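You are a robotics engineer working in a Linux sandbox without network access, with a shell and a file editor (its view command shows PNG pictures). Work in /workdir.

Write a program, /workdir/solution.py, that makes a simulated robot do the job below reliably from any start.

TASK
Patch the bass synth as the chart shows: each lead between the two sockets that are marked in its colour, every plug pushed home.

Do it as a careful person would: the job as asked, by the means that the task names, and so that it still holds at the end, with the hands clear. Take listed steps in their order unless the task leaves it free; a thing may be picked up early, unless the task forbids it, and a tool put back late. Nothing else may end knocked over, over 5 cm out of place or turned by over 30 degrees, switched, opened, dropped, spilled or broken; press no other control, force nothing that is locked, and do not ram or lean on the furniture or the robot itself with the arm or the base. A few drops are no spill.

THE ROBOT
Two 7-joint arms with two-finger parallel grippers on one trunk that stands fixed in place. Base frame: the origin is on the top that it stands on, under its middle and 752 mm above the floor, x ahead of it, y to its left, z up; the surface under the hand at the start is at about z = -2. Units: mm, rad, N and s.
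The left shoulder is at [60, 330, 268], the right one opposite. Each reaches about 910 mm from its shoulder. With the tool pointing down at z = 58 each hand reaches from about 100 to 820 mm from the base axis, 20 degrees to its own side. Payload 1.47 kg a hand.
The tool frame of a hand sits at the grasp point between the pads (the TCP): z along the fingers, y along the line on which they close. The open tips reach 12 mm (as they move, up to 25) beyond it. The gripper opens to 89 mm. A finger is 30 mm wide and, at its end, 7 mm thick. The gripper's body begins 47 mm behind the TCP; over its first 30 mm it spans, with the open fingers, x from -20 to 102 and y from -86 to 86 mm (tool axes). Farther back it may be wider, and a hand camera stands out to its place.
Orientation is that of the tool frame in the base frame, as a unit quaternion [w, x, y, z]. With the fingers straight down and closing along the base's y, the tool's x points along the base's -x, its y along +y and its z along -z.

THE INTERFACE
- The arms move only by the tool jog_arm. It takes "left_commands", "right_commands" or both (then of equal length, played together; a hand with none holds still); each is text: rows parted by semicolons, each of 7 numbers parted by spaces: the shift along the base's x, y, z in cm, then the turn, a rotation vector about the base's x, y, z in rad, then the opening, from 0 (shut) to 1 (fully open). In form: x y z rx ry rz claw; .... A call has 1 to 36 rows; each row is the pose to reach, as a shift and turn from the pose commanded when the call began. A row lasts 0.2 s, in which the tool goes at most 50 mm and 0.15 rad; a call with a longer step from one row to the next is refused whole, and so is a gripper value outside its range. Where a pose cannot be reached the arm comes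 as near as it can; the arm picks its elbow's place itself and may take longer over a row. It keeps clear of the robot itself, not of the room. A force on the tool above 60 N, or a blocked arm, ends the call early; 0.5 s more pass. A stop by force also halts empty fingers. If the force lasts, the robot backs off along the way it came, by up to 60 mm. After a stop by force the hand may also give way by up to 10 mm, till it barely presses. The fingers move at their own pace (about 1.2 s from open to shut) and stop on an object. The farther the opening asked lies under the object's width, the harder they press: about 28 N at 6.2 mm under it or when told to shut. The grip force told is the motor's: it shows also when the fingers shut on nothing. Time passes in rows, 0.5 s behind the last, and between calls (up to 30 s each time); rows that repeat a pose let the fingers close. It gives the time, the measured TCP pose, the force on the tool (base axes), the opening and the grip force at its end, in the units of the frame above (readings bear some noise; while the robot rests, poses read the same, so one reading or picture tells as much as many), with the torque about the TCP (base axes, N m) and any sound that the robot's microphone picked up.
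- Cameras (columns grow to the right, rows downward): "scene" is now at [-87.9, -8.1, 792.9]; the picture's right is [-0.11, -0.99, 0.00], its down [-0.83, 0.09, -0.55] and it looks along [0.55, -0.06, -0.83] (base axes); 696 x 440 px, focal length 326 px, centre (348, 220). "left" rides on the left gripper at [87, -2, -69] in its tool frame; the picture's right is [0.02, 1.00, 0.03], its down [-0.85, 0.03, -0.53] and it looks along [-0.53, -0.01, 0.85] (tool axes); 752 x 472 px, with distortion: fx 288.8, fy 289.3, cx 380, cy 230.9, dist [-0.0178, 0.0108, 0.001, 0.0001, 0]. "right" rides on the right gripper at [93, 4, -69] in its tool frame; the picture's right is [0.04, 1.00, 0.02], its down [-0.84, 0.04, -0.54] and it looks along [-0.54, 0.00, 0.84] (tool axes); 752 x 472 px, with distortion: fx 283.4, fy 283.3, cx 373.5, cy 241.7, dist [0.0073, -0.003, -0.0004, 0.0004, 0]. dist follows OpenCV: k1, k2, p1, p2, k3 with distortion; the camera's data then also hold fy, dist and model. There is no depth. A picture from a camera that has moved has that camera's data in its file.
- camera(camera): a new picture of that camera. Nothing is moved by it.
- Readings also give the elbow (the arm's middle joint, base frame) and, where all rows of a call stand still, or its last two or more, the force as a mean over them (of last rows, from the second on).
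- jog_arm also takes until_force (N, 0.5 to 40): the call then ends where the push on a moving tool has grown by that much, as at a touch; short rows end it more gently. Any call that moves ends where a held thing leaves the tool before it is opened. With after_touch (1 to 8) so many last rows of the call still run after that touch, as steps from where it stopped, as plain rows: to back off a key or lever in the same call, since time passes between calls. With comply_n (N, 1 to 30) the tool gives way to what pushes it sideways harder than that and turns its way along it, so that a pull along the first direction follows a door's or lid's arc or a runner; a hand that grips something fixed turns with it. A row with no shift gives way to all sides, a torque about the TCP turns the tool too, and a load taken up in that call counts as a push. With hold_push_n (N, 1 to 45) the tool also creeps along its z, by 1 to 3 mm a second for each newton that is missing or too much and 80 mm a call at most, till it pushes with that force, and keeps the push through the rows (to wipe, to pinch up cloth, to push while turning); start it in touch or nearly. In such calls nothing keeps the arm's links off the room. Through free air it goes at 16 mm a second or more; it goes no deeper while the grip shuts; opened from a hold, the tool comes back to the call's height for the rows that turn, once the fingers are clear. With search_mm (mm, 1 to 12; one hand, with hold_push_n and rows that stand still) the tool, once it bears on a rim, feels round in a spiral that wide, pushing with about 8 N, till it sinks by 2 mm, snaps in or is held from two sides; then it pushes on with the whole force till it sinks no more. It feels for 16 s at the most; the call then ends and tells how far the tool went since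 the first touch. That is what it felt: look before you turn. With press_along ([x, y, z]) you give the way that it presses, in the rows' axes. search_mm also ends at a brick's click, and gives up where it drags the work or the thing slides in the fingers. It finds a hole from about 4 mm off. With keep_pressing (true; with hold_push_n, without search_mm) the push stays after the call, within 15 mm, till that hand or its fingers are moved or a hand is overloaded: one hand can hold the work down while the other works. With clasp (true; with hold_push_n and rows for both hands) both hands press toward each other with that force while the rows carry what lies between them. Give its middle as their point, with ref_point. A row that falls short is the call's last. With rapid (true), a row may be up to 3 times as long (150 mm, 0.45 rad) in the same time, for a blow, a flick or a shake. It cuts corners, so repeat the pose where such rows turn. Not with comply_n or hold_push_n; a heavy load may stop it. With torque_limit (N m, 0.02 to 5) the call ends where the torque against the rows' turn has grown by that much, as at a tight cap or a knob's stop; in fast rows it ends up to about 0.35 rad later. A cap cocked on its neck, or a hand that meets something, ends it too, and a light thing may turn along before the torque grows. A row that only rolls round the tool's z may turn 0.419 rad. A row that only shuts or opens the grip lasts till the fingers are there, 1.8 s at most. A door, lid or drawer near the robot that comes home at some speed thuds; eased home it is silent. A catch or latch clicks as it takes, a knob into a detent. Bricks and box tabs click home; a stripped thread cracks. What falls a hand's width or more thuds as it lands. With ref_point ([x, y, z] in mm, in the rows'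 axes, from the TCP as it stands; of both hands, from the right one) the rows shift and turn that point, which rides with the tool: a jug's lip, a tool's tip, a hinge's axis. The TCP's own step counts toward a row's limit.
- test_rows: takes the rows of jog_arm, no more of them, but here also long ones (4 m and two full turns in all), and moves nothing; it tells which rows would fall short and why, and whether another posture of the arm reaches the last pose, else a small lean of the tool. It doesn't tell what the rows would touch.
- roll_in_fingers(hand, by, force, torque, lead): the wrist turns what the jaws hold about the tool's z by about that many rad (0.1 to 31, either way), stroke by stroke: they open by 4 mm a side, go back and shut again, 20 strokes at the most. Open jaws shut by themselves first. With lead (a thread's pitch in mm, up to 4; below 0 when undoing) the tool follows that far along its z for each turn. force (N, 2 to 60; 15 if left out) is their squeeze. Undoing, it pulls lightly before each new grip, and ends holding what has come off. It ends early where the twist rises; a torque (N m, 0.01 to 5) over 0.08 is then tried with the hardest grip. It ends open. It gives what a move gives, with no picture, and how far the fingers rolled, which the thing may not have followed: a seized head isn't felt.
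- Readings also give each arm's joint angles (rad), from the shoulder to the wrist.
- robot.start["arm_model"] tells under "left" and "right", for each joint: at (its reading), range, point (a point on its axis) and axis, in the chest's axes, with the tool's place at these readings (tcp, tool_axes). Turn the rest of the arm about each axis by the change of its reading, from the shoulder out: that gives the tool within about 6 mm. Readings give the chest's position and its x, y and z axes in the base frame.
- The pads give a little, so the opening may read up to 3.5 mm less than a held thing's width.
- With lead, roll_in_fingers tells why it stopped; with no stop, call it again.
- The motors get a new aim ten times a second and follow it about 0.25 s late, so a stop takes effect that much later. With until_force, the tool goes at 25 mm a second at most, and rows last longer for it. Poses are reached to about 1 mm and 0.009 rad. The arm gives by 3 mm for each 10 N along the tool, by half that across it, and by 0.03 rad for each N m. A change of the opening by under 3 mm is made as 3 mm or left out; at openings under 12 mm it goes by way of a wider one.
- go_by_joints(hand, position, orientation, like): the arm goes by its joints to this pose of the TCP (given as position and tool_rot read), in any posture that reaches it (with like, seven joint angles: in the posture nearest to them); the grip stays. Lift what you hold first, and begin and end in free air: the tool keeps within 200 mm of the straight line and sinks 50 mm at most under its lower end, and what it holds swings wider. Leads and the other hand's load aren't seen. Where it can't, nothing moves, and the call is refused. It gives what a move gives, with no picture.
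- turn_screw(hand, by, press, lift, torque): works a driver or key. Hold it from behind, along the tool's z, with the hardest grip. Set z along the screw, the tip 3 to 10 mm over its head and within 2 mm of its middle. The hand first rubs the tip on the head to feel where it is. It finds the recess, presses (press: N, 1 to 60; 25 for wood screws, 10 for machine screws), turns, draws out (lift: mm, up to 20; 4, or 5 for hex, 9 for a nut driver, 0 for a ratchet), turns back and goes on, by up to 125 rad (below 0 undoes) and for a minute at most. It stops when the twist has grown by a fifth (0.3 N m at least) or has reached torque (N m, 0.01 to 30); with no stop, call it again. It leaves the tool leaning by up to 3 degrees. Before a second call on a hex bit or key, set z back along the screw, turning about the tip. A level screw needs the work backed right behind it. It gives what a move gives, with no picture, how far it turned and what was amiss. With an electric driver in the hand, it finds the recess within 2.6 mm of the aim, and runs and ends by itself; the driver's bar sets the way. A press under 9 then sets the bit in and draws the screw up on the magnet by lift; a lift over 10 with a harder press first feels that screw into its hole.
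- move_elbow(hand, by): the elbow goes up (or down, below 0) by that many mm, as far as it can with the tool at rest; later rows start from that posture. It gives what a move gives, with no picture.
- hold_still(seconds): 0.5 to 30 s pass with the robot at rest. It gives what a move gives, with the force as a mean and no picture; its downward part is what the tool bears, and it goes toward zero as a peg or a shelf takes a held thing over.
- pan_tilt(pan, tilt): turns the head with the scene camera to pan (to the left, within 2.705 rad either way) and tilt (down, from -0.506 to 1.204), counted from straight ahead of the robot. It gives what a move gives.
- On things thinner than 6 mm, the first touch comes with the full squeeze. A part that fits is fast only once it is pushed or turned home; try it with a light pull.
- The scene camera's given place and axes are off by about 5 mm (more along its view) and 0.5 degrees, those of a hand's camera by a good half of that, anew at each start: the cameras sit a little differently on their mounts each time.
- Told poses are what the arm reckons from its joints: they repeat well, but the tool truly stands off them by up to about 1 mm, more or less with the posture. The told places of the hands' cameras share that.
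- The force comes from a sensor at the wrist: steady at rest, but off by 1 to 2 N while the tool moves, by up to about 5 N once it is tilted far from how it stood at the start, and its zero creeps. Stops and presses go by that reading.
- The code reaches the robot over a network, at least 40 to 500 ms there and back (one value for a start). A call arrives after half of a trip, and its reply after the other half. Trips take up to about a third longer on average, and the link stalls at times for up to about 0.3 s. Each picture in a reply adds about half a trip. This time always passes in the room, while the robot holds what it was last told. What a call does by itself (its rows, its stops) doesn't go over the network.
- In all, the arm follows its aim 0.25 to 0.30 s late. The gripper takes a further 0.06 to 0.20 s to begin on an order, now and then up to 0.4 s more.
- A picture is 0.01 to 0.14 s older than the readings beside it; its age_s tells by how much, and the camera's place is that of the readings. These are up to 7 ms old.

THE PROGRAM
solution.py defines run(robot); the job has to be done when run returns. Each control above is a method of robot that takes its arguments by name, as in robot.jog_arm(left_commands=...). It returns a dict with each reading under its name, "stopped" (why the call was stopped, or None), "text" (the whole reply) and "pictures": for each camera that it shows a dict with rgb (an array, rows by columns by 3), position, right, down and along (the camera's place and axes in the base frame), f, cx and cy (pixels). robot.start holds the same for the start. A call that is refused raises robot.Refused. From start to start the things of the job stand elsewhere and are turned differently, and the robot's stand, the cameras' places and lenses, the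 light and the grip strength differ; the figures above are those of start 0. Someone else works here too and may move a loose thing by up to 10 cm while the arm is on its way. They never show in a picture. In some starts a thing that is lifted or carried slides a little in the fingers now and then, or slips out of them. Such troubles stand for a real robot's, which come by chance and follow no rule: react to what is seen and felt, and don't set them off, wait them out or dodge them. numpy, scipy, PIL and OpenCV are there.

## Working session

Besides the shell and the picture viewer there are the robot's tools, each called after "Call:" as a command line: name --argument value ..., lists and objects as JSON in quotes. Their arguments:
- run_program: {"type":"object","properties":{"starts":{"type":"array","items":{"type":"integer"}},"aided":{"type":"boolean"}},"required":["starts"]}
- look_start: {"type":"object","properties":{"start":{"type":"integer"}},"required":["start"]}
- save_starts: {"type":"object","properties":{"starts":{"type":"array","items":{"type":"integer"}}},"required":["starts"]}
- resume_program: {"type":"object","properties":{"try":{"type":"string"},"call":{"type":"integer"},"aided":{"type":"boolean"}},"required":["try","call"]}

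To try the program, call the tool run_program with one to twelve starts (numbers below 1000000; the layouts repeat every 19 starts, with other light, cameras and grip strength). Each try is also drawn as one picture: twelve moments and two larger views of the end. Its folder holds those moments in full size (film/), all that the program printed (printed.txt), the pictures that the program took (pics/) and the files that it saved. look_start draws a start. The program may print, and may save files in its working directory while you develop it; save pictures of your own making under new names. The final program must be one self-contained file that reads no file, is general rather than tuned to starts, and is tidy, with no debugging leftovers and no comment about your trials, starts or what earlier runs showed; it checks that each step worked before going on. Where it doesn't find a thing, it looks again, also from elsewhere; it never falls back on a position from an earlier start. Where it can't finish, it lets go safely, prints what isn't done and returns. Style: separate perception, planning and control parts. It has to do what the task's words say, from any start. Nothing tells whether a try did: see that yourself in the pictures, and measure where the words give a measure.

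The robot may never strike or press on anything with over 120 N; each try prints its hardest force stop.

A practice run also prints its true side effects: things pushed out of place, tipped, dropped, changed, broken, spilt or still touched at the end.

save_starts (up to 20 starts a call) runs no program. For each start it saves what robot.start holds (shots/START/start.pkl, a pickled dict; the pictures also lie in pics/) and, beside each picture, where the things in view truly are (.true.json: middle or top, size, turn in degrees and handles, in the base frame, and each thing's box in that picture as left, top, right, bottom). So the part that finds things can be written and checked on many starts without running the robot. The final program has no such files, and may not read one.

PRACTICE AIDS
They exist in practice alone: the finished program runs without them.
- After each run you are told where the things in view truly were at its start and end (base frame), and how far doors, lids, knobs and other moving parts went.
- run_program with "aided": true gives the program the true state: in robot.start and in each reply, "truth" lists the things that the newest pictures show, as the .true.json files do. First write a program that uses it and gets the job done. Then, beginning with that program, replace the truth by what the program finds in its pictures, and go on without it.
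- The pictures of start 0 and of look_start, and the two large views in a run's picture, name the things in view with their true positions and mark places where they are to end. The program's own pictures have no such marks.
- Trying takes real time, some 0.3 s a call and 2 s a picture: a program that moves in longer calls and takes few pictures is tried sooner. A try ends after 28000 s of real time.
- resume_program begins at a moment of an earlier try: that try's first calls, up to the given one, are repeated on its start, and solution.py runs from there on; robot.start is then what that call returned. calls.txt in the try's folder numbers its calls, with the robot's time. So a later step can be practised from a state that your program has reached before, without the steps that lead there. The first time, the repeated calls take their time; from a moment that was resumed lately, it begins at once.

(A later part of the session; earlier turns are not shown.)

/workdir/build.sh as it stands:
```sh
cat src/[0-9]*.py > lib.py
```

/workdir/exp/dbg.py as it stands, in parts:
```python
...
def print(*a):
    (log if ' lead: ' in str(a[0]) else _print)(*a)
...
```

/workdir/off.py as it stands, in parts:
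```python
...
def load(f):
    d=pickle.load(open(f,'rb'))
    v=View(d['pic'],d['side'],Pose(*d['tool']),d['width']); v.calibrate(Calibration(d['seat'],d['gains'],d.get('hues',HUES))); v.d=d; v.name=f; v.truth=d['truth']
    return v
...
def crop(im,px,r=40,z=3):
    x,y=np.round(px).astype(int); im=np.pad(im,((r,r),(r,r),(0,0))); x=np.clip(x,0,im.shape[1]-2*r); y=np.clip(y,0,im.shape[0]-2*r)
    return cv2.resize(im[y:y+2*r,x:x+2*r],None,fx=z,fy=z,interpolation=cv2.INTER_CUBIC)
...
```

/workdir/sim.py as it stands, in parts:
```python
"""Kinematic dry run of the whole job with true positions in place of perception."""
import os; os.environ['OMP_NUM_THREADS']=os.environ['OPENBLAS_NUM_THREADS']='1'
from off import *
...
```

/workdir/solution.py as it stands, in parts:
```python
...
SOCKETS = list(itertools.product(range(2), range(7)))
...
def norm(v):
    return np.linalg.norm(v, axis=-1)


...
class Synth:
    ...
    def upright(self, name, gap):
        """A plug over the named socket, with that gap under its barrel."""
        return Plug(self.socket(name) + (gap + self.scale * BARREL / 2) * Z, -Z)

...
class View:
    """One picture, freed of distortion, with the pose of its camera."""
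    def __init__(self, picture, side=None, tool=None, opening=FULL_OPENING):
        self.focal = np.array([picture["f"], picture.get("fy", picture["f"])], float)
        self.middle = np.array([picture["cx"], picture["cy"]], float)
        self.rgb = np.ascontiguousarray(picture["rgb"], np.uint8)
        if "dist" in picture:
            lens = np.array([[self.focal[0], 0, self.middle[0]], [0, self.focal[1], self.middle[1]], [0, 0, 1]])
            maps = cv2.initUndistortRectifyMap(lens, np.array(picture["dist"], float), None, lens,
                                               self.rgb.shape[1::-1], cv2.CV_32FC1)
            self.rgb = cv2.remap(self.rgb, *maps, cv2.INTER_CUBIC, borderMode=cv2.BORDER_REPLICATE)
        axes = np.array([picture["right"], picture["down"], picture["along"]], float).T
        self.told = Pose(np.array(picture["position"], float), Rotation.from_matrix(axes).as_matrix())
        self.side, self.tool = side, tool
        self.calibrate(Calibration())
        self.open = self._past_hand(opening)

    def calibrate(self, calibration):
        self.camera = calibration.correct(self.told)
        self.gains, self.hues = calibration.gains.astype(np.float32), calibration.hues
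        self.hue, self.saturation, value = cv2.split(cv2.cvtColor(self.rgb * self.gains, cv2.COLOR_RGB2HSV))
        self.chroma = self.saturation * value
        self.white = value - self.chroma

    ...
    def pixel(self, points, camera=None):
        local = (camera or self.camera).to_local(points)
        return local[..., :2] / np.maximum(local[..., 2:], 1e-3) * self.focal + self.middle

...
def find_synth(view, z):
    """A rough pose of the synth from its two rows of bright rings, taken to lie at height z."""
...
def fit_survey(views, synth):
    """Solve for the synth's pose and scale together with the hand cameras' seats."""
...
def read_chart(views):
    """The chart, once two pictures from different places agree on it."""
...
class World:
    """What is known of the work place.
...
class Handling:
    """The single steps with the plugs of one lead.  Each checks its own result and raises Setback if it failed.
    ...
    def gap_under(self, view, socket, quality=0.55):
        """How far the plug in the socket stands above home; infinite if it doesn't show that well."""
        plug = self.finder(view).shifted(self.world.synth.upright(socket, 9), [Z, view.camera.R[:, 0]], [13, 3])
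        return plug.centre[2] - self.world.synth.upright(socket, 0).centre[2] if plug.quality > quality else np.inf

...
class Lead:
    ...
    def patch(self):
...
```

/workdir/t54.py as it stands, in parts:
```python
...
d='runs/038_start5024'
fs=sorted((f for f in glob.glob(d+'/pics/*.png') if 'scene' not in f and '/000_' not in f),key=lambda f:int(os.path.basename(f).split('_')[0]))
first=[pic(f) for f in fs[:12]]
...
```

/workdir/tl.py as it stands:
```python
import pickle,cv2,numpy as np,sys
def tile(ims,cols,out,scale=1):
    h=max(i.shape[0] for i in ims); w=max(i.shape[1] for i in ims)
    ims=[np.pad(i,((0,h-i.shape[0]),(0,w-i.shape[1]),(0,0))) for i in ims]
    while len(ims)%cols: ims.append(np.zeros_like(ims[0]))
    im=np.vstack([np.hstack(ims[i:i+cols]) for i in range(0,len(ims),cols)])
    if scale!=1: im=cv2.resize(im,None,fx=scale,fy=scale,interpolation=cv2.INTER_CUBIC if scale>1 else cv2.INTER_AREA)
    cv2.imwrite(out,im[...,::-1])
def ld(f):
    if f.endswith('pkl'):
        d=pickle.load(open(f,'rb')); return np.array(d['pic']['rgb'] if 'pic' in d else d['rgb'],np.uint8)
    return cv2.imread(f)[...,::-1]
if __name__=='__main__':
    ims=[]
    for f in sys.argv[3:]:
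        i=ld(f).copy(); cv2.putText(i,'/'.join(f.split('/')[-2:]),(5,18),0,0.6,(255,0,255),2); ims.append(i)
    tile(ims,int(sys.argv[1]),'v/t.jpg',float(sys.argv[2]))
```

Call:
run_program --starts '[6005,6007,6009,6011,6012,6013,6015,6016,6018,6019]'

```text
start 6005: the program ran to its end; ended at 1497 s after 722 calls; force stops 0; side effects: none; picture: runs/042_start6005/film.png
truly, at the start (base frame, mm): red patch lead middle [496.0, -439.0, -6.0]; red jack plug middle [377.0, -389.0, -2.0], turned -124.0 degrees; red jack plug middle [400.0, -356.0, -2.0], turned -126.0 degrees; yellow patch lead middle [512.0, -193.0, -6.0]; yellow jack plug middle [386.0, -225.0, -2.0], turned -88.0 degrees; yellow jack plug middle [384.0, -183.0, -2.0], turned -90.0 degrees; green patch lead middle [523.0, -294.0, -6.0]; green jack plug middle [395.0, -302.0, -2.0], turned -98.0 degrees; green jack plug middle [400.0, -262.0, -2.0], turned -100.0 degrees; blue patch lead middle [355.0, 409.0, -6.0]; blue jack plug middle [385.0, 284.0, -2.0], turned 2.0 degrees; blue jack plug middle [344.0, 282.0, -2.0], turned 0.0 degrees; orange patch lead middle [436.0, 420.0, -6.0]; orange jack plug middle [461.0, 293.0, -2.0], turned 0.0 degrees; orange jack plug middle [420.0, 293.0, -2.0], turned -2.0 degrees; purple patch lead middle [559.0, 393.0, -6.0]
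truly, at the end (base frame, mm): red patch lead middle [543.0, -19.0, 158.0]; red jack plug middle [478.0, -78.0, 57.0], turned 34.0 degrees; red jack plug middle [498.0, 39.0, 57.0], turned -56.0 degrees; yellow patch lead middle [575.0, -79.0, 166.0]; yellow jack plug middle [548.0, -10.0, 57.0], turned -76.0 degrees; yellow jack plug middle [535.0, -87.0, 57.0], turned 62.0 degrees; green patch lead middle [574.0, 8.0, 156.0]; green jack plug middle [492.0, 0.0, 57.0], turned 34.0 degrees; green jack plug middle [561.0, 68.0, 57.0], turned -85.0 degrees; blue patch lead middle [561.0, 130.0, 181.0]; blue jack plug middle [512.0, 117.0, 57.0], turned -55.0 degrees; blue jack plug middle [575.0, 146.0, 57.0], turned -91.0 degrees; orange patch lead middle [517.0, 147.0, 97.0]; orange jack plug middle [568.0, 107.0, 57.0], turned -86.0 degrees; orange jack plug middle [505.0, 78.0, 57.0], turned -45.0 degrees; purple patch lead middle [540.0, 10.0, 110.0]
All leads are patched.

start 6007: the program ran to its end; ended at 1587 s after 743 calls; force stops 0; side effects: none; picture: runs/042_start6007/film.png
truly, at the start (base frame, mm): red patch lead middle [535.0, -410.0, 3.0]; red jack plug middle [431.0, -488.0, 6.0], turned -65.0 degrees; red jack plug middle [412.0, -449.0, 6.0], turned -68.0 degrees; yellow patch lead middle [538.0, -265.0, 5.0]; yellow jack plug middle [411.0, -293.0, 6.0], turned -91.0 degrees; yellow jack plug middle [411.0, -248.0, 6.0], turned -93.0 degrees; green patch lead middle [538.0, -315.0, 3.0]; green jack plug middle [429.0, -385.0, 6.0], turned -68.0 degrees; green jack plug middle [414.0, -348.0, 6.0], turned -68.0 degrees; blue patch lead middle [376.0, 340.0, 4.0]; blue jack plug middle [364.0, 211.0, 6.0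], turned -16.0 degrees; blue jack plug middle [324.0, 223.0, 6.0], turned -17.0 degrees; orange patch lead middle [410.0, 335.0, 4.0]; orange jack plug middle [450.0, 211.0, 6.0], turned 6.0 degrees; orange jack plug middle [410.0, 207.0, 6.0], turned 6.0 degrees; purple patch lead middle [535.0, 353.0, 3.0]
truly, at the end (base frame, mm): red patch lead middle [539.0, -106.0, 178.0]; red jack plug middle [519.0, -24.0, 68.0], turned -45.0 degrees; red jack plug middle [519.0, -146.0, 67.0], turned 18.0 degrees; yellow patch lead middle [594.0, -131.0, 185.0]; yellow jack plug middle [578.0, -65.0, 67.0], turned -55.0 degrees; yellow jack plug middle [578.0, -146.0, 67.0], turned 33.0 degrees; green patch lead middle [560.0, -62.0, 169.0]; green jack plug middle [578.0, 17.0, 67.0], turned -41.0 degrees; green jack plug middle [519.0, -65.0, 67.0], turned 27.0 degrees; blue patch lead middle [583.0, 68.0, 178.0]; blue jack plug middle [578.0, 98.0, 67.0], turned 68.0 degrees; blue jack plug middle [519.0, 57.0, 67.0], turned 150.0 degrees; orange patch lead middle [578.0, 31.0, 189.0]; orange jack plug middle [519.0, 17.0, 67.0], turned -28.0 degrees; orange jack plug middle [578.0, 57.0, 67.0], turned -90.0 degrees; purple patch lead middle [567.0, -99.0, 191.0]
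All leads are patched.

start 6009: the program ran to its end; ended at 1486 s after 739 calls; force stops 0; side effects: none; picture: runs/042_start6009/film.png
truly, at the start (base frame, mm): red patch lead middle [554.0, -383.0, 4.0]; red jack plug middle [450.0, -460.0, 6.0], turned -62.0 degrees; red jack plug middle [431.0, -425.0, 6.0], turned -62.0 degrees; yellow patch lead middle [557.0, -276.0, 2.0]; yellow jack plug middle [426.0, -280.0, 6.0], turned -101.0 degrees; yellow jack plug middle [433.0, -239.0, 6.0], turned -102.0 degrees; green patch lead middle [555.0, -336.0, 5.0]; green jack plug middle [429.0, -373.0, 6.0], turned -86.0 degrees; green jack plug middle [426.0, -332.0, 6.0], turned -86.0 degrees; blue patch lead middle [322.0, 317.0, 2.0]; blue jack plug middle [374.0, 195.0, 6.0], turned 5.0 degrees; blue jack plug middle [330.0, 192.0, 6.0], turned 3.0 degrees; orange patch lead middle [404.0, 356.0, 2.0]; orange jack plug middle [443.0, 231.0, 6.0], turned 5.0 degrees; orange jack plug middle [401.0, 226.0, 6.0], turned 3.0 degrees; purple patch lead middle [456.0, 313.0, 7.0]
truly, at the end (base frame, mm): red patch lead middle [478.0, -76.0, 105.0]; red jack plug middle [519.0, -31.0, 69.0], turned -10.0 degrees; red jack plug middle [523.0, -156.0, 69.0], turned 26.0 degrees; yellow patch lead middle [604.0, -134.0, 187.0]; yellow jack plug middle [580.0, -71.0, 69.0], turned -53.0 degrees; yellow jack plug middle [583.0, -154.0, 69.0], turned 40.0 degrees; green patch lead middle [511.0, -5.0, 87.0]; green jack plug middle [578.0, 12.0, 69.0], turned -73.0 degrees; green jack plug middle [520.0, -73.0, 69.0], turned -14.0 degrees; blue patch lead middle [573.0, 83.0, 191.0]; blue jack plug middle [516.0, 52.0, 69.0], turned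 -43.0 degrees; blue jack plug middle [574.0, 95.0, 69.0], turned -109.0 degrees; orange patch lead middle [565.0, 35.0, 194.0]; orange jack plug middle [517.0, 10.0, 69.0], turned -43.0 degrees; orange jack plug middle [576.0, 54.0, 69.0], turned -83.0 degrees; purple patch lead middle [567.0, -105.0, 194.0]
All leads are patched.

start 6011: the program ran to its end; ended at 1541 s after 762 calls; force stops 0; side effects: none; picture: runs/042_start6011/film.png
truly, at the start (base frame, mm): red patch lead middle [447.0, -612.0, 3.0]; red jack plug middle [324.0, -568.0, 7.0], turned -121.0 degrees; red jack plug middle [346.0, -531.0, 7.0], turned -124.0 degrees; yellow patch lead middle [459.0, -415.0, 3.0]; yellow jack plug middle [337.0, -371.0, 7.0], turned -123.0 degrees; yellow jack plug middle [357.0, -335.0, 7.0], turned -123.0 degrees; green patch lead middle [524.0, -460.0, 5.0]; green jack plug middle [405.0, -472.0, 7.0], turned -99.0 degrees; green jack plug middle [389.0, -455.0, 7.0], turned -86.0 degrees; blue patch lead middle [395.0, 244.0, 3.0]; blue jack plug middle [410.0, 115.0, 7.0], turned -5.0 degrees; blue jack plug middle [367.0, 118.0, 7.0], turned -8.0 degrees; orange patch lead middle [463.0, 239.0, 3.0]; orange jack plug middle [477.0, 109.0, 7.0], turned -5.0 degrees; orange jack plug middle [435.0, 112.0, 7.0], turned -8.0 degrees; purple patch lead middle [561.0, 257.0, 3.0]
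truly, at the end (base frame, mm): red patch lead middle [472.0, -172.0, 105.0]; red jack plug middle [519.0, -129.0, 69.0], turned -51.0 degrees; red jack plug middle [509.0, -252.0, 69.0], turned -4.0 degrees; yellow patch lead middle [629.0, -207.0, 170.0]; yellow jack plug middle [569.0, -257.0, 69.0], turned 39.0 degrees; yellow jack plug middle [575.0, -174.0, 69.0], turned -34.0 degrees; green patch lead middle [555.0, -180.0, 165.0]; green jack plug middle [581.0, -92.0, 69.0], turned -84.0 degrees; green jack plug middle [515.0, -170.0, 69.0], turned 7.0 degrees; blue patch lead middle [568.0, -21.0, 195.0]; blue jack plug middle [524.0, -46.0, 69.0], turned -50.0 degrees; blue jack plug middle [587.0, -10.0, 69.0], turned -91.0 degrees; orange patch lead middle [568.0, -66.0, 195.0]; orange jack plug middle [521.0, -88.0, 69.0], turned -49.0 degrees; orange jack plug middle [584.0, -51.0, 69.0], turned -84.0 degrees; purple patch lead middle [561.0, -157.0, 121.0]
All leads are patched.

start 6012: the program ran to its end; ended at 1637 s after 698 calls; force stops 0; side effects: none; picture: runs/042_start6012/film.png
truly, at the start (base frame, mm): red patch lead middle [549.0, -287.0, 3.0]; red jack plug middle [420.0, -290.0, 6.0], turned -101.0 degrees; red jack plug middle [428.0, -249.0, 6.0], turned -102.0 degrees; yellow patch lead middle [575.0, -89.0, 3.0]; yellow jack plug middle [447.0, -98.0, 6.0], turned -98.0 degrees; yellow jack plug middle [453.0, -58.0, 6.0], turned -99.0 degrees; green patch lead middle [543.0, -166.0, 3.0]; green jack plug middle [416.0, -186.0, 6.0], turned -93.0 degrees; green jack plug middle [419.0, -145.0, 6.0], turned -94.0 degrees; blue patch lead middle [368.0, 547.0, 2.0]; blue jack plug middle [373.0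, 419.0, 6.0], turned -9.0 degrees; blue jack plug middle [332.0, 425.0, 6.0], turned -11.0 degrees; orange patch lead middle [417.0, 537.0, 5.0]; orange jack plug middle [452.0, 414.0, 6.0], turned 4.0 degrees; orange jack plug middle [412.0, 411.0, 6.0], turned 4.0 degrees; purple patch lead middle [622.0, 493.0, 3.0]
truly, at the end (base frame, mm): red patch lead middle [500.0, 80.0, 170.0]; red jack plug middle [446.0, 37.0, 64.0], turned 36.0 degrees; red jack plug middle [463.0, 152.0, 64.0], turned -54.0 degrees; yellow patch lead middle [517.0, 62.0, 188.0]; yellow jack plug middle [512.0, 106.0, 64.0], turned -75.0 degrees; yellow jack plug middle [501.0, 30.0, 64.0], turned 60.0 degrees; green patch lead middle [542.0, 127.0, 161.0]; green jack plug middle [457.0, 114.0, 64.0], turned 28.0 degrees; green jack plug middle [523.0, 182.0, 64.0], turned -66.0 degrees; blue patch lead middle [495.0, 288.0, 168.0]; blue jack plug middle [534.0, 258.0, 64.0], turned -76.0 degrees; blue jack plug middle [473.0, 228.0, 64.0], turned -48.0 degrees; orange patch lead middle [465.0, 225.0, 94.0]; orange jack plug middle [528.0, 220.0, 64.0], turned -97.0 degrees; orange jack plug middle [468.0, 190.0, 64.0], turned -23.0 degrees; purple patch lead middle [506.0, 127.0, 115.0]
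All leads are patched.

start 6013: the program ran to its end; ended at 1534 s after 768 calls; force stops 0; side effects: none; picture: runs/042_start6013/film.png
truly, at the start (base frame, mm): red patch lead middle [425.0, -356.0, 0.0]; red jack plug middle [313.0, -419.0, 3.0], turned -69.0 degrees; red jack plug middle [298.0, -382.0, 3.0], turned -69.0 degrees; yellow patch lead middle [506.0, -272.0, 1.0]; yellow jack plug middle [381.0, -236.0, 3.0], turned -121.0 degrees; yellow jack plug middle [402.0, -200.0, 3.0], turned -122.0 degrees; green patch lead middle [520.0, -319.0, 1.0]; green jack plug middle [392.0, -328.0, 3.0], turned -98.0 degrees; green jack plug middle [396.0, -290.0, 3.0], turned -96.0 degrees; blue patch lead middle [350.0, 341.0, 0.0]; blue jack plug middle [401.0, 223.0, 3.0], turned 12.0 degrees; blue jack plug middle [360.0, 214.0, 3.0], turned 9.0 degrees; orange patch lead middle [471.0, 388.0, 0.0]; orange jack plug middle [484.0, 260.0, 3.0], turned -6.0 degrees; orange jack plug middle [444.0, 264.0, 3.0], turned -7.0 degrees; purple patch lead middle [553.0, 380.0, 0.0]
truly, at the end (base frame, mm): red patch lead middle [548.0, -88.0, 169.0]; red jack plug middle [522.0, -12.0, 63.0], turned -19.0 degrees; red jack plug middle [503.0, -129.0, 63.0], turned 35.0 degrees; yellow patch lead middle [582.0, -124.0, 181.0]; yellow jack plug middle [572.0, -60.0, 63.0], turned -52.0 degrees; yellow jack plug middle [560.0, -138.0, 63.0], turned 60.0 degrees; green patch lead middle [589.0, -43.0, 170.0]; green jack plug middle [516.0, -51.0, 63.0], turned 22.0 degrees; green jack plug middle [584.0, 18.0, 63.0], turned -61.0 degrees; blue patch lead middle [584.0, 81.0, 186.0]; blue jack plug middle [534.0, 66.0, 63.0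], turned -54.0 degrees; blue jack plug middle [597.0, 96.0, 63.0], turned -89.0 degrees; orange patch lead middle [577.0, 42.0, 187.0]; orange jack plug middle [528.0, 27.0, 63.0], turned -54.0 degrees; orange jack plug middle [591.0, 57.0, 63.0], turned -88.0 degrees; purple patch lead middle [565.0, -40.0, 112.0]
All leads are patched.

start 6015: the program ran to its end; ended at 1733 s after 813 calls; force stops 0; side effects: none; picture: runs/042_start6015/film.png
truly, at the start (base frame, mm): red patch lead middle [543.0, -577.0, -5.0]; red jack plug middle [415.0, -574.0, -1.0], turned -103.0 degrees; red jack plug middle [425.0, -534.0, -1.0], turned -105.0 degrees; yellow patch lead middle [513.0, -379.0, -5.0]; yellow jack plug middle [386.0, -393.0, -1.0], turned -96.0 degrees; yellow jack plug middle [390.0, -352.0, -1.0], turned -97.0 degrees; green patch lead middle [487.0, -447.0, -4.0]; green jack plug middle [360.0, -467.0, -1.0], turned -93.0 degrees; green jack plug middle [363.0, -425.0, -1.0], turned -94.0 degrees; blue patch lead middle [362.0, 190.0, -5.0]; blue jack plug middle [384.0, 64.0, -1.0], turned -2.0 degrees; blue jack plug middle [342.0, 66.0, -1.0], turned -4.0 degrees; orange patch lead middle [445.0, 239.0, -4.0]; orange jack plug middle [460.0, 114.0, -1.0], turned -3.0 degrees; orange jack plug middle [418.0, 116.0, -1.0], turned -6.0 degrees; purple patch lead middle [509.0, 213.0, -4.0]
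truly, at the end (base frame, mm): red patch lead middle [450.0, -244.0, 165.0]; red jack plug middle [447.0, -162.0, 55.0], turned -56.0 degrees; red jack plug middle [427.0, -273.0, 55.0], turned 23.0 degrees; yellow patch lead middle [509.0, -298.0, 138.0]; yellow jack plug middle [494.0, -209.0, 55.0], turned -59.0 degrees; yellow jack plug middle [481.0, -283.0, 55.0], turned 12.0 degrees; green patch lead middle [473.0, -207.0, 159.0]; green jack plug middle [507.0, -134.0, 55.0], turned -87.0 degrees; green jack plug middle [440.0, -199.0, 55.0], turned 17.0 degrees; blue patch lead middle [505.0, -68.0, 178.0]; blue jack plug middle [460.0, -88.0, 55.0], turned -51.0 degrees; blue jack plug middle [520.0, -60.0, 55.0], turned -99.0 degrees; orange patch lead middle [481.0, -53.0, 92.0]; orange jack plug middle [513.0, -97.0, 55.0], turned -86.0 degrees; orange jack plug middle [453.0, -125.0, 55.0], turned -69.0 degrees; purple patch lead middle [481.0, -248.0, 176.0]
orange lead: the fingers did not close on the plug alone
All leads are patched.

start 6016: the program ran to its end; ended at 1577 s after 743 calls; force stops 0; side effects: none; picture: runs/042_start6016/film.png
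truly, at the start (base frame, mm): red patch lead middle [442.0, -427.0, -5.0]; red jack plug middle [317.0, -385.0, -1.0], turned -119.0 degrees; red jack plug middle [338.0, -348.0, -1.0], turned -122.0 degrees; yellow patch lead middle [545.0, -225.0, -5.0]; yellow jack plug middle [414.0, -236.0, -1.0], turned -96.0 degrees; yellow jack plug middle [418.0, -193.0, -1.0], turned -99.0 degrees; green patch lead middle [505.0, -289.0, -4.0]; green jack plug middle [375.0, -308.0, -1.0], turned -93.0 degrees; green jack plug middle [377.0, -266.0, -1.0], turned -94.0 degrees; blue patch lead middle [359.0, 388.0, -5.0]; blue jack plug middle [395.0, 261.0, -1.0], turned 5.0 degrees; blue jack plug middle [352.0, 257.0, -1.0], turned 2.0 degrees; orange patch lead middle [456.0, 412.0, -5.0]; orange jack plug middle [474.0, 281.0, -1.0], turned -4.0 degrees; orange jack plug middle [432.0, 283.0, -1.0], turned -6.0 degrees; purple patch lead middle [634.0, 411.0, -5.0]
truly, at the end (base frame, mm): red patch lead middle [565.0, -67.0, 177.0]; red jack plug middle [518.0, -120.0, 63.0], turned 32.0 degrees; red jack plug middle [532.0, 8.0, 63.0], turned -52.0 degrees; yellow patch lead middle [572.0, -86.0, 190.0]; yellow jack plug middle [589.0, -41.0, 63.0], turned -60.0 degrees; yellow jack plug middle [579.0, -127.0, 63.0], turned 29.0 degrees; green patch lead middle [611.0, -23.0, 163.0]; green jack plug middle [527.0, -35.0, 63.0], turned 30.0 degrees; green jack plug middle [598.0, 44.0, 63.0], turned -81.0 degrees; blue patch lead middle [591.0, 113.0, 190.0]; blue jack plug middle [541.0, 93.0, 63.0], turned -50.0 degrees; blue jack plug middle [608.0, 129.0, 63.0], turned -86.0 degrees; orange patch lead middle [587.0, 69.0, 190.0]; orange jack plug middle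 [536.0, 51.0, 63.0], turned -52.0 degrees; orange jack plug middle [603.0, 86.0, 63.0], turned -85.0 degrees; purple patch lead middle [573.0, -25.0, 122.0]
All leads are patched.

start 6018: the program ran to its end; ended at 1473 s after 751 calls; force stops 0; side effects: none; picture: runs/042_start6018/film.png
truly, at the start (base frame, mm): red patch lead middle [455.0, -397.0, 2.0]; red jack plug middle [329.0, -369.0, 6.0], turned -114.0 degrees; red jack plug middle [346.0, -332.0, 6.0], turned -115.0 degrees; yellow patch lead middle [577.0, -183.0, 4.0]; yellow jack plug middle [451.0, -208.0, 6.0], turned -91.0 degrees; yellow jack plug middle [452.0, -167.0, 6.0], turned -92.0 degrees; green patch lead middle [487.0, -165.0, 2.0]; green jack plug middle [363.0, -198.0, 6.0], turned -87.0 degrees; green jack plug middle [361.0, -156.0, 6.0], turned -88.0 degrees; blue patch lead middle [368.0, 459.0, 2.0]; blue jack plug middle [380.0, 331.0, 6.0], turned -7.0 degrees; blue jack plug middle [339.0, 336.0, 6.0], turned -8.0 degrees; orange patch lead middle [437.0, 436.0, 3.0]; orange jack plug middle [461.0, 310.0, 6.0], turned -1.0 degrees; orange jack plug middle [420.0, 311.0, 6.0], turned -2.0 degrees; purple patch lead middle [570.0, 447.0, 2.0]
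truly, at the end (base frame, mm): red patch lead middle [544.0, 22.0, 174.0]; red jack plug middle [496.0, -39.0, 63.0], turned 35.0 degrees; red jack plug middle [507.0, 75.0, 63.0], turned -51.0 degrees; yellow patch lead middle [595.0, -4.0, 177.0]; yellow jack plug middle [551.0, -44.0, 63.0], turned 18.0 degrees; yellow jack plug middle [558.0, 32.0, 63.0], turned -48.0 degrees; green patch lead middle [511.0, 76.0, 101.0]; green jack plug middle [565.0, 107.0, 63.0], turned -57.0 degrees; green jack plug middle [503.0, 37.0, 63.0], turned 49.0 degrees; blue patch lead middle [564.0, 167.0, 185.0]; blue jack plug middle [514.0, 151.0, 63.0], turned -48.0 degrees; blue jack plug middle [572.0, 183.0, 63.0], turned -83.0 degrees; orange patch lead middle [559.0, 132.0, 185.0]; orange jack plug middle [510.0, 113.0, 63.0], turned -34.0 degrees; orange jack plug middle [569.0, 145.0, 63.0], turned -87.0 degrees; purple patch lead middle [548.0, 55.0, 135.0]
All leads are patched.

start 6019: the program ran to its end; ended at 1699 s after 771 calls; force stops 0; side effects: none; picture: runs/042_start6019/film.png
truly, at the start (base frame, mm): red patch lead middle [539.0, -371.0, -2.0]; red jack plug middle [434.0, -445.0, 0.0], turned -68.0 degrees; red jack plug middle [419.0, -407.0, 0.0], turned -68.0 degrees; yellow patch lead middle [512.0, -244.0, -4.0]; yellow jack plug middle [386.0, -259.0, 0.0], turned -95.0 degrees; yellow jack plug middle [389.0, -218.0, 0.0], turned -96.0 degrees; green patch lead middle [553.0, -308.0, -2.0]; green jack plug middle [434.0, -354.0, 0.0], turned -81.0 degrees; green jack plug middle [428.0, -314.0, 0.0], turned -81.0 degrees; blue patch lead middle [301.0, 295.0, -4.0]; blue jack plug middle [361.0, 182.0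, 0.0], turned 16.0 degrees; blue jack plug middle [321.0, 171.0, 0.0], turned 14.0 degrees; orange patch lead middle [398.0, 362.0, -4.0]; orange jack plug middle [435.0, 240.0, 0.0], turned 5.0 degrees; orange jack plug middle [393.0, 237.0, 0.0], turned 3.0 degrees; purple patch lead middle [549.0, 352.0, -4.0]
truly, at the end (base frame, mm): red patch lead middle [556.0, -77.0, 166.0]; red jack plug middle [530.0, -1.0, 56.0], turned -39.0 degrees; red jack plug middle [537.0, -113.0, 56.0], turned 25.0 degrees; yellow patch lead middle [621.0, -93.0, 168.0]; yellow jack plug middle [587.0, -35.0, 56.0], turned -51.0 degrees; yellow jack plug middle [592.0, -110.0, 56.0], turned 61.0 degrees; green patch lead middle [563.0, -39.0, 161.0]; green jack plug middle [582.0, 40.0, 56.0], turned -74.0 degrees; green jack plug middle [532.0, -39.0, 56.0], turned 18.0 degrees; blue patch lead middle [561.0, 106.0, 179.0]; blue jack plug middle [525.0, 74.0, 56.0], turned -40.0 degrees; blue jack plug middle [577.0, 115.0, 56.0], turned -85.0 degrees; orange patch lead middle [573.0, 61.0, 178.0]; orange jack plug middle [528.0, 36.0, 56.0], turned -39.0 degrees; orange jack plug middle [579.0, 77.0, 56.0], turned -81.0 degrees; purple patch lead middle [582.0, -65.0, 176.0]
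All leads are patched.
```

```bash
cd /workdir && cmp solution.py lib_042.py && cat > t55.py <<'E'
"""Gaps of all twelve plugs in the last close picture of each; crops of the purple ones."""
import os; os.environ['OMP_NUM_THREADS']=os.environ['OPENBLAS_NUM_THREADS']='1'; os.environ['NOBUILD']='1'
from off import *
def pic(f):
    j=json.load(open(f[:-3]+'json')); j['rgb']=cv2.imread(f)[...,::-1]
    return View(j,f.split('_')[-1][:-4])
ims=[]
for d in sys.argv[1:]:
    fs=sorted((f for f in glob.glob(d+'/pics/*.png') if 'scene' not in f and '/000_' not in f),key=lambda f:int(os.path.basename(f).split('_')[0]))
    first=[pic(f) for f in fs[:12]]
    synth,cal=fit_survey(first[2:],next(filter(None,(find_synth(v,62) for v in first[2:]))))
    for v in first: v.calibrate(cal[v.side])
    chart=read_chart(first[:3]); w=World(synth.origin[2]-62*synth.scale,synth,chart); close={}
    for f in fs[12:]:
        j=json.load(open(f[:-3]+'json')); tip=np.array(j['position'])+125*np.array(j['along'])+28*np.array(j['down'])
        for s in SOCKETS:
            if norm(tip-synth.upright(s,5).centre)<17: close.setdefault(s,[]).append(f)
    out=[]; col=[]
    for c,ss in chart.patch.items():
        for s in ss:
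            v=pic(close[s][-1]); v.calibrate(cal[v.side]); n=len(close[s])
            out.append('%s%.1f'%(c[0],Handling(w,None,c).gap_under(v,s,0.75))+(f'({n})' if n!=2 else ''))
            if c=='purple': col.append(crop(v.rgb,v.pixel(synth.upright(s,0).centre),80,1.2))
    print(d[-4:],*out); im=np.vstack(col); cv2.putText(im,d[-4:],(3,16),0,.55,(255,255,0),2); ims.append(im)
cv2.imwrite('v/t.jpg',(255*(np.hstack(ims)[...,::-1]/255)**.6).astype(np.uint8))
E
python3 t55.py runs/042_*; ls runs/042_start6015/pics | grep png | sed -n 55,95p | tr '\n' ' '
```

```text
6005 r0.7 r0.4 p1.1 p0.3 g0.9 g-0.1 o0.7 o0.2 b0.2 b-0.2 y0.9 y-0.0
6007 r0.6 r0.2 p0.8 p0.1 g0.6 g0.2 o0.6 o-0.0 b0.6 b-0.4 y0.7 y-0.1
6009 r13.7(1) r-0.4 p14.2(1) p-0.4 g13.5(1) g-0.6 o13.8(1) o-0.6 b14.0(1) b-0.7 y13.3(1) y-0.5
6011 r12.8(1) r0.7 p13.6(1) p0.4 g12.9(1) g0.6 o13.3(1) o12.9(1) b13.8(1) b0.3 y0.8 y0.4
6012 r1.2 r11.7(1) p0.9 p14.0(1) g0.9 g13.2(1) o0.6 o9.9(1) b0.5 binf(1) y0.9 y12.5(1)
6013 r13.2(1) r0.5 p13.4(1) p0.7 g12.4(1) g0.6 o14.4(1) o0.7 b14.0(1) b0.2 y14.2(1) y0.7
6015 r0.3 r13.0(1) p0.5 p12.0(1) g13.1(1) g0.2 o0.3 o11.9(1) b0.2 b14.2(1) y12.1(1) y0.7
6016 r13.2(1) r0.5 p13.8(1) p0.5 g13.3(1) g0.6 o13.7(1) o0.6 b0.6 b0.7 y13.4(1) y0.5
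6018 r0.7 r1.0(3) p1.0 p0.8 g0.6 g0.9 o0.7 o0.9(3) b0.7 b0.8 y0.7 y1.2
6019 r0.8 r0.4 p0.8 p0.4 g0.8 g0.1 o0.9 o0.2 b0.8 b0.3 y0.8 y0.4
364_left.png 388_left.png 401_left.png 412_right.png 434_right.png 446_right.png 452_left.png 454_left.png 459_left.png 469_left.png 471_left.png 475_left.png 482_left.png 493_left.png 495_left.png 500_left.png 515_right.png 517_right.png 520_right.png 523_right.png 525_right.png 526_left.png 529_right.png 552_right.png 566_right.png 574_left.png 598_left.png 611_left.png 616_left.png 618_left.png 624_left.png 637_right.png 640_right.png 642_right.png 645_right.png 647_right.png 648_left.png 652_right.png 667_right.png 680_right.png 691_left.png 
```

View /workdir/v/t.jpg

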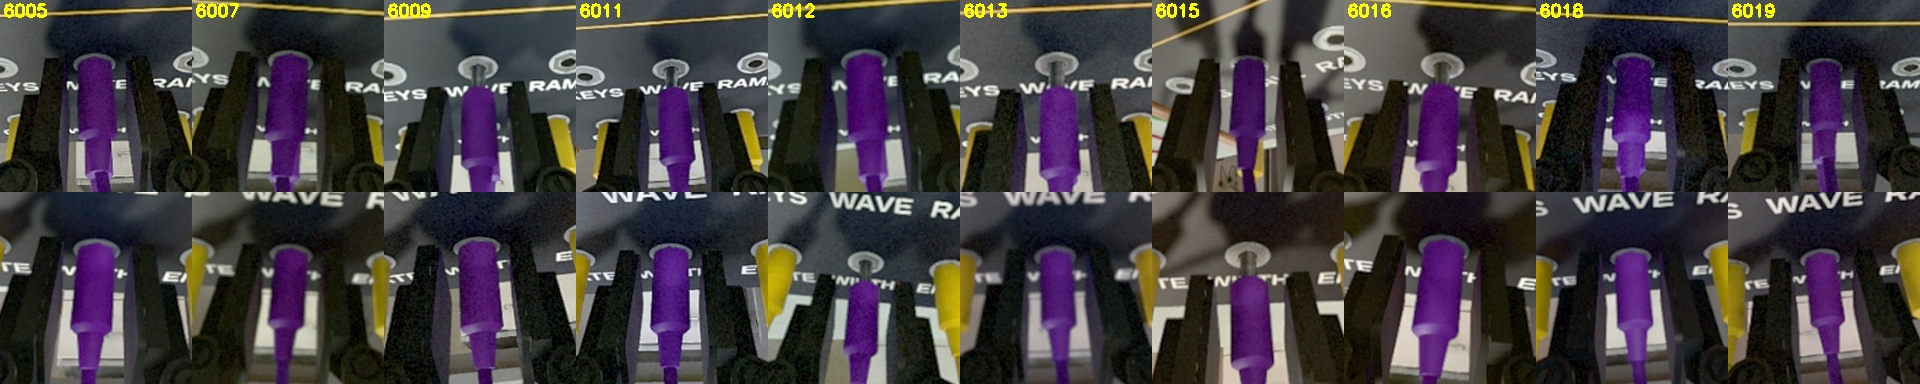

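```bash
cd /workdir && python3 - <<'E'
s=open('t55.py').read()
s=s.replace("if norm(tip-synth.upright(s,5).centre)<17:","if norm((tip-synth.upright(s,0).centre)*[1,1,.6])<19:")
open('t55.py','w').write(s)
E
python3 t55.py runs/042_*; python3 - <<'E'
import cv2,numpy as np
ims=[]
for n in ('452','459','475','482','495','500'):
    im=cv2.resize(cv2.imread(f'runs/042_start6015/pics/{n}_left.png'),(620,390)); cv2.putText(im,n,(5,22),0,.7,(0,255,255),2); ims.append(im)
cv2.imwrite('v/u.jpg',np.vstack([np.hstack(ims[:3]),np.hstack(ims[3:])]))
E
```

```text
6005 r0.7 r0.4 p1.1 p0.3 g0.9 g-0.1 o0.7 o0.2 b0.2 b-0.2 y0.9 y-0.0
6007 r0.6 r0.2 p0.8 p0.1 g0.6 g0.2 o0.6 o-0.0 b0.6 b-0.4 y0.7 y-0.1
6009 r0.5 r-0.4 p0.6 p-0.4 g0.9 g-0.6 o0.9 o-0.6 b0.5 b-0.7 y0.2 y-0.5
6011 r0.8 r0.7 p0.9 p0.4 g0.5 g0.6 o0.5 o0.7 b0.3 b0.3 y0.8 y0.4
6012 r1.2 r1.0 p0.9 p0.9 g0.9 g1.2 o0.6 o0.8 b0.5 binf y0.9 y0.9
6013 r0.2 r0.5 p0.6 p0.7 g0.0 g0.6 o0.2 o0.7 b-0.3 b0.2 y0.4 y0.7
6015 r0.3 r0.7 p0.5 p0.6 g0.4 g0.2 o0.3 o0.5 b0.2 binf y0.5 y0.7
6016 r0.9 r0.5 p0.9 p0.5 g1.2 g0.6 o0.5 o0.6 b0.6 b0.7 y0.7 y0.5
6018 r0.7 r1.0(3) p1.0 p0.8 g0.6 g0.9 o0.7 o0.9(3) b0.7 b0.8 y0.7 y1.2
6019 r0.8 r0.4 p0.8 p0.4 g0.8 g0.1 o0.9 o0.2 b0.8 b0.3 y0.8 y0.4
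```

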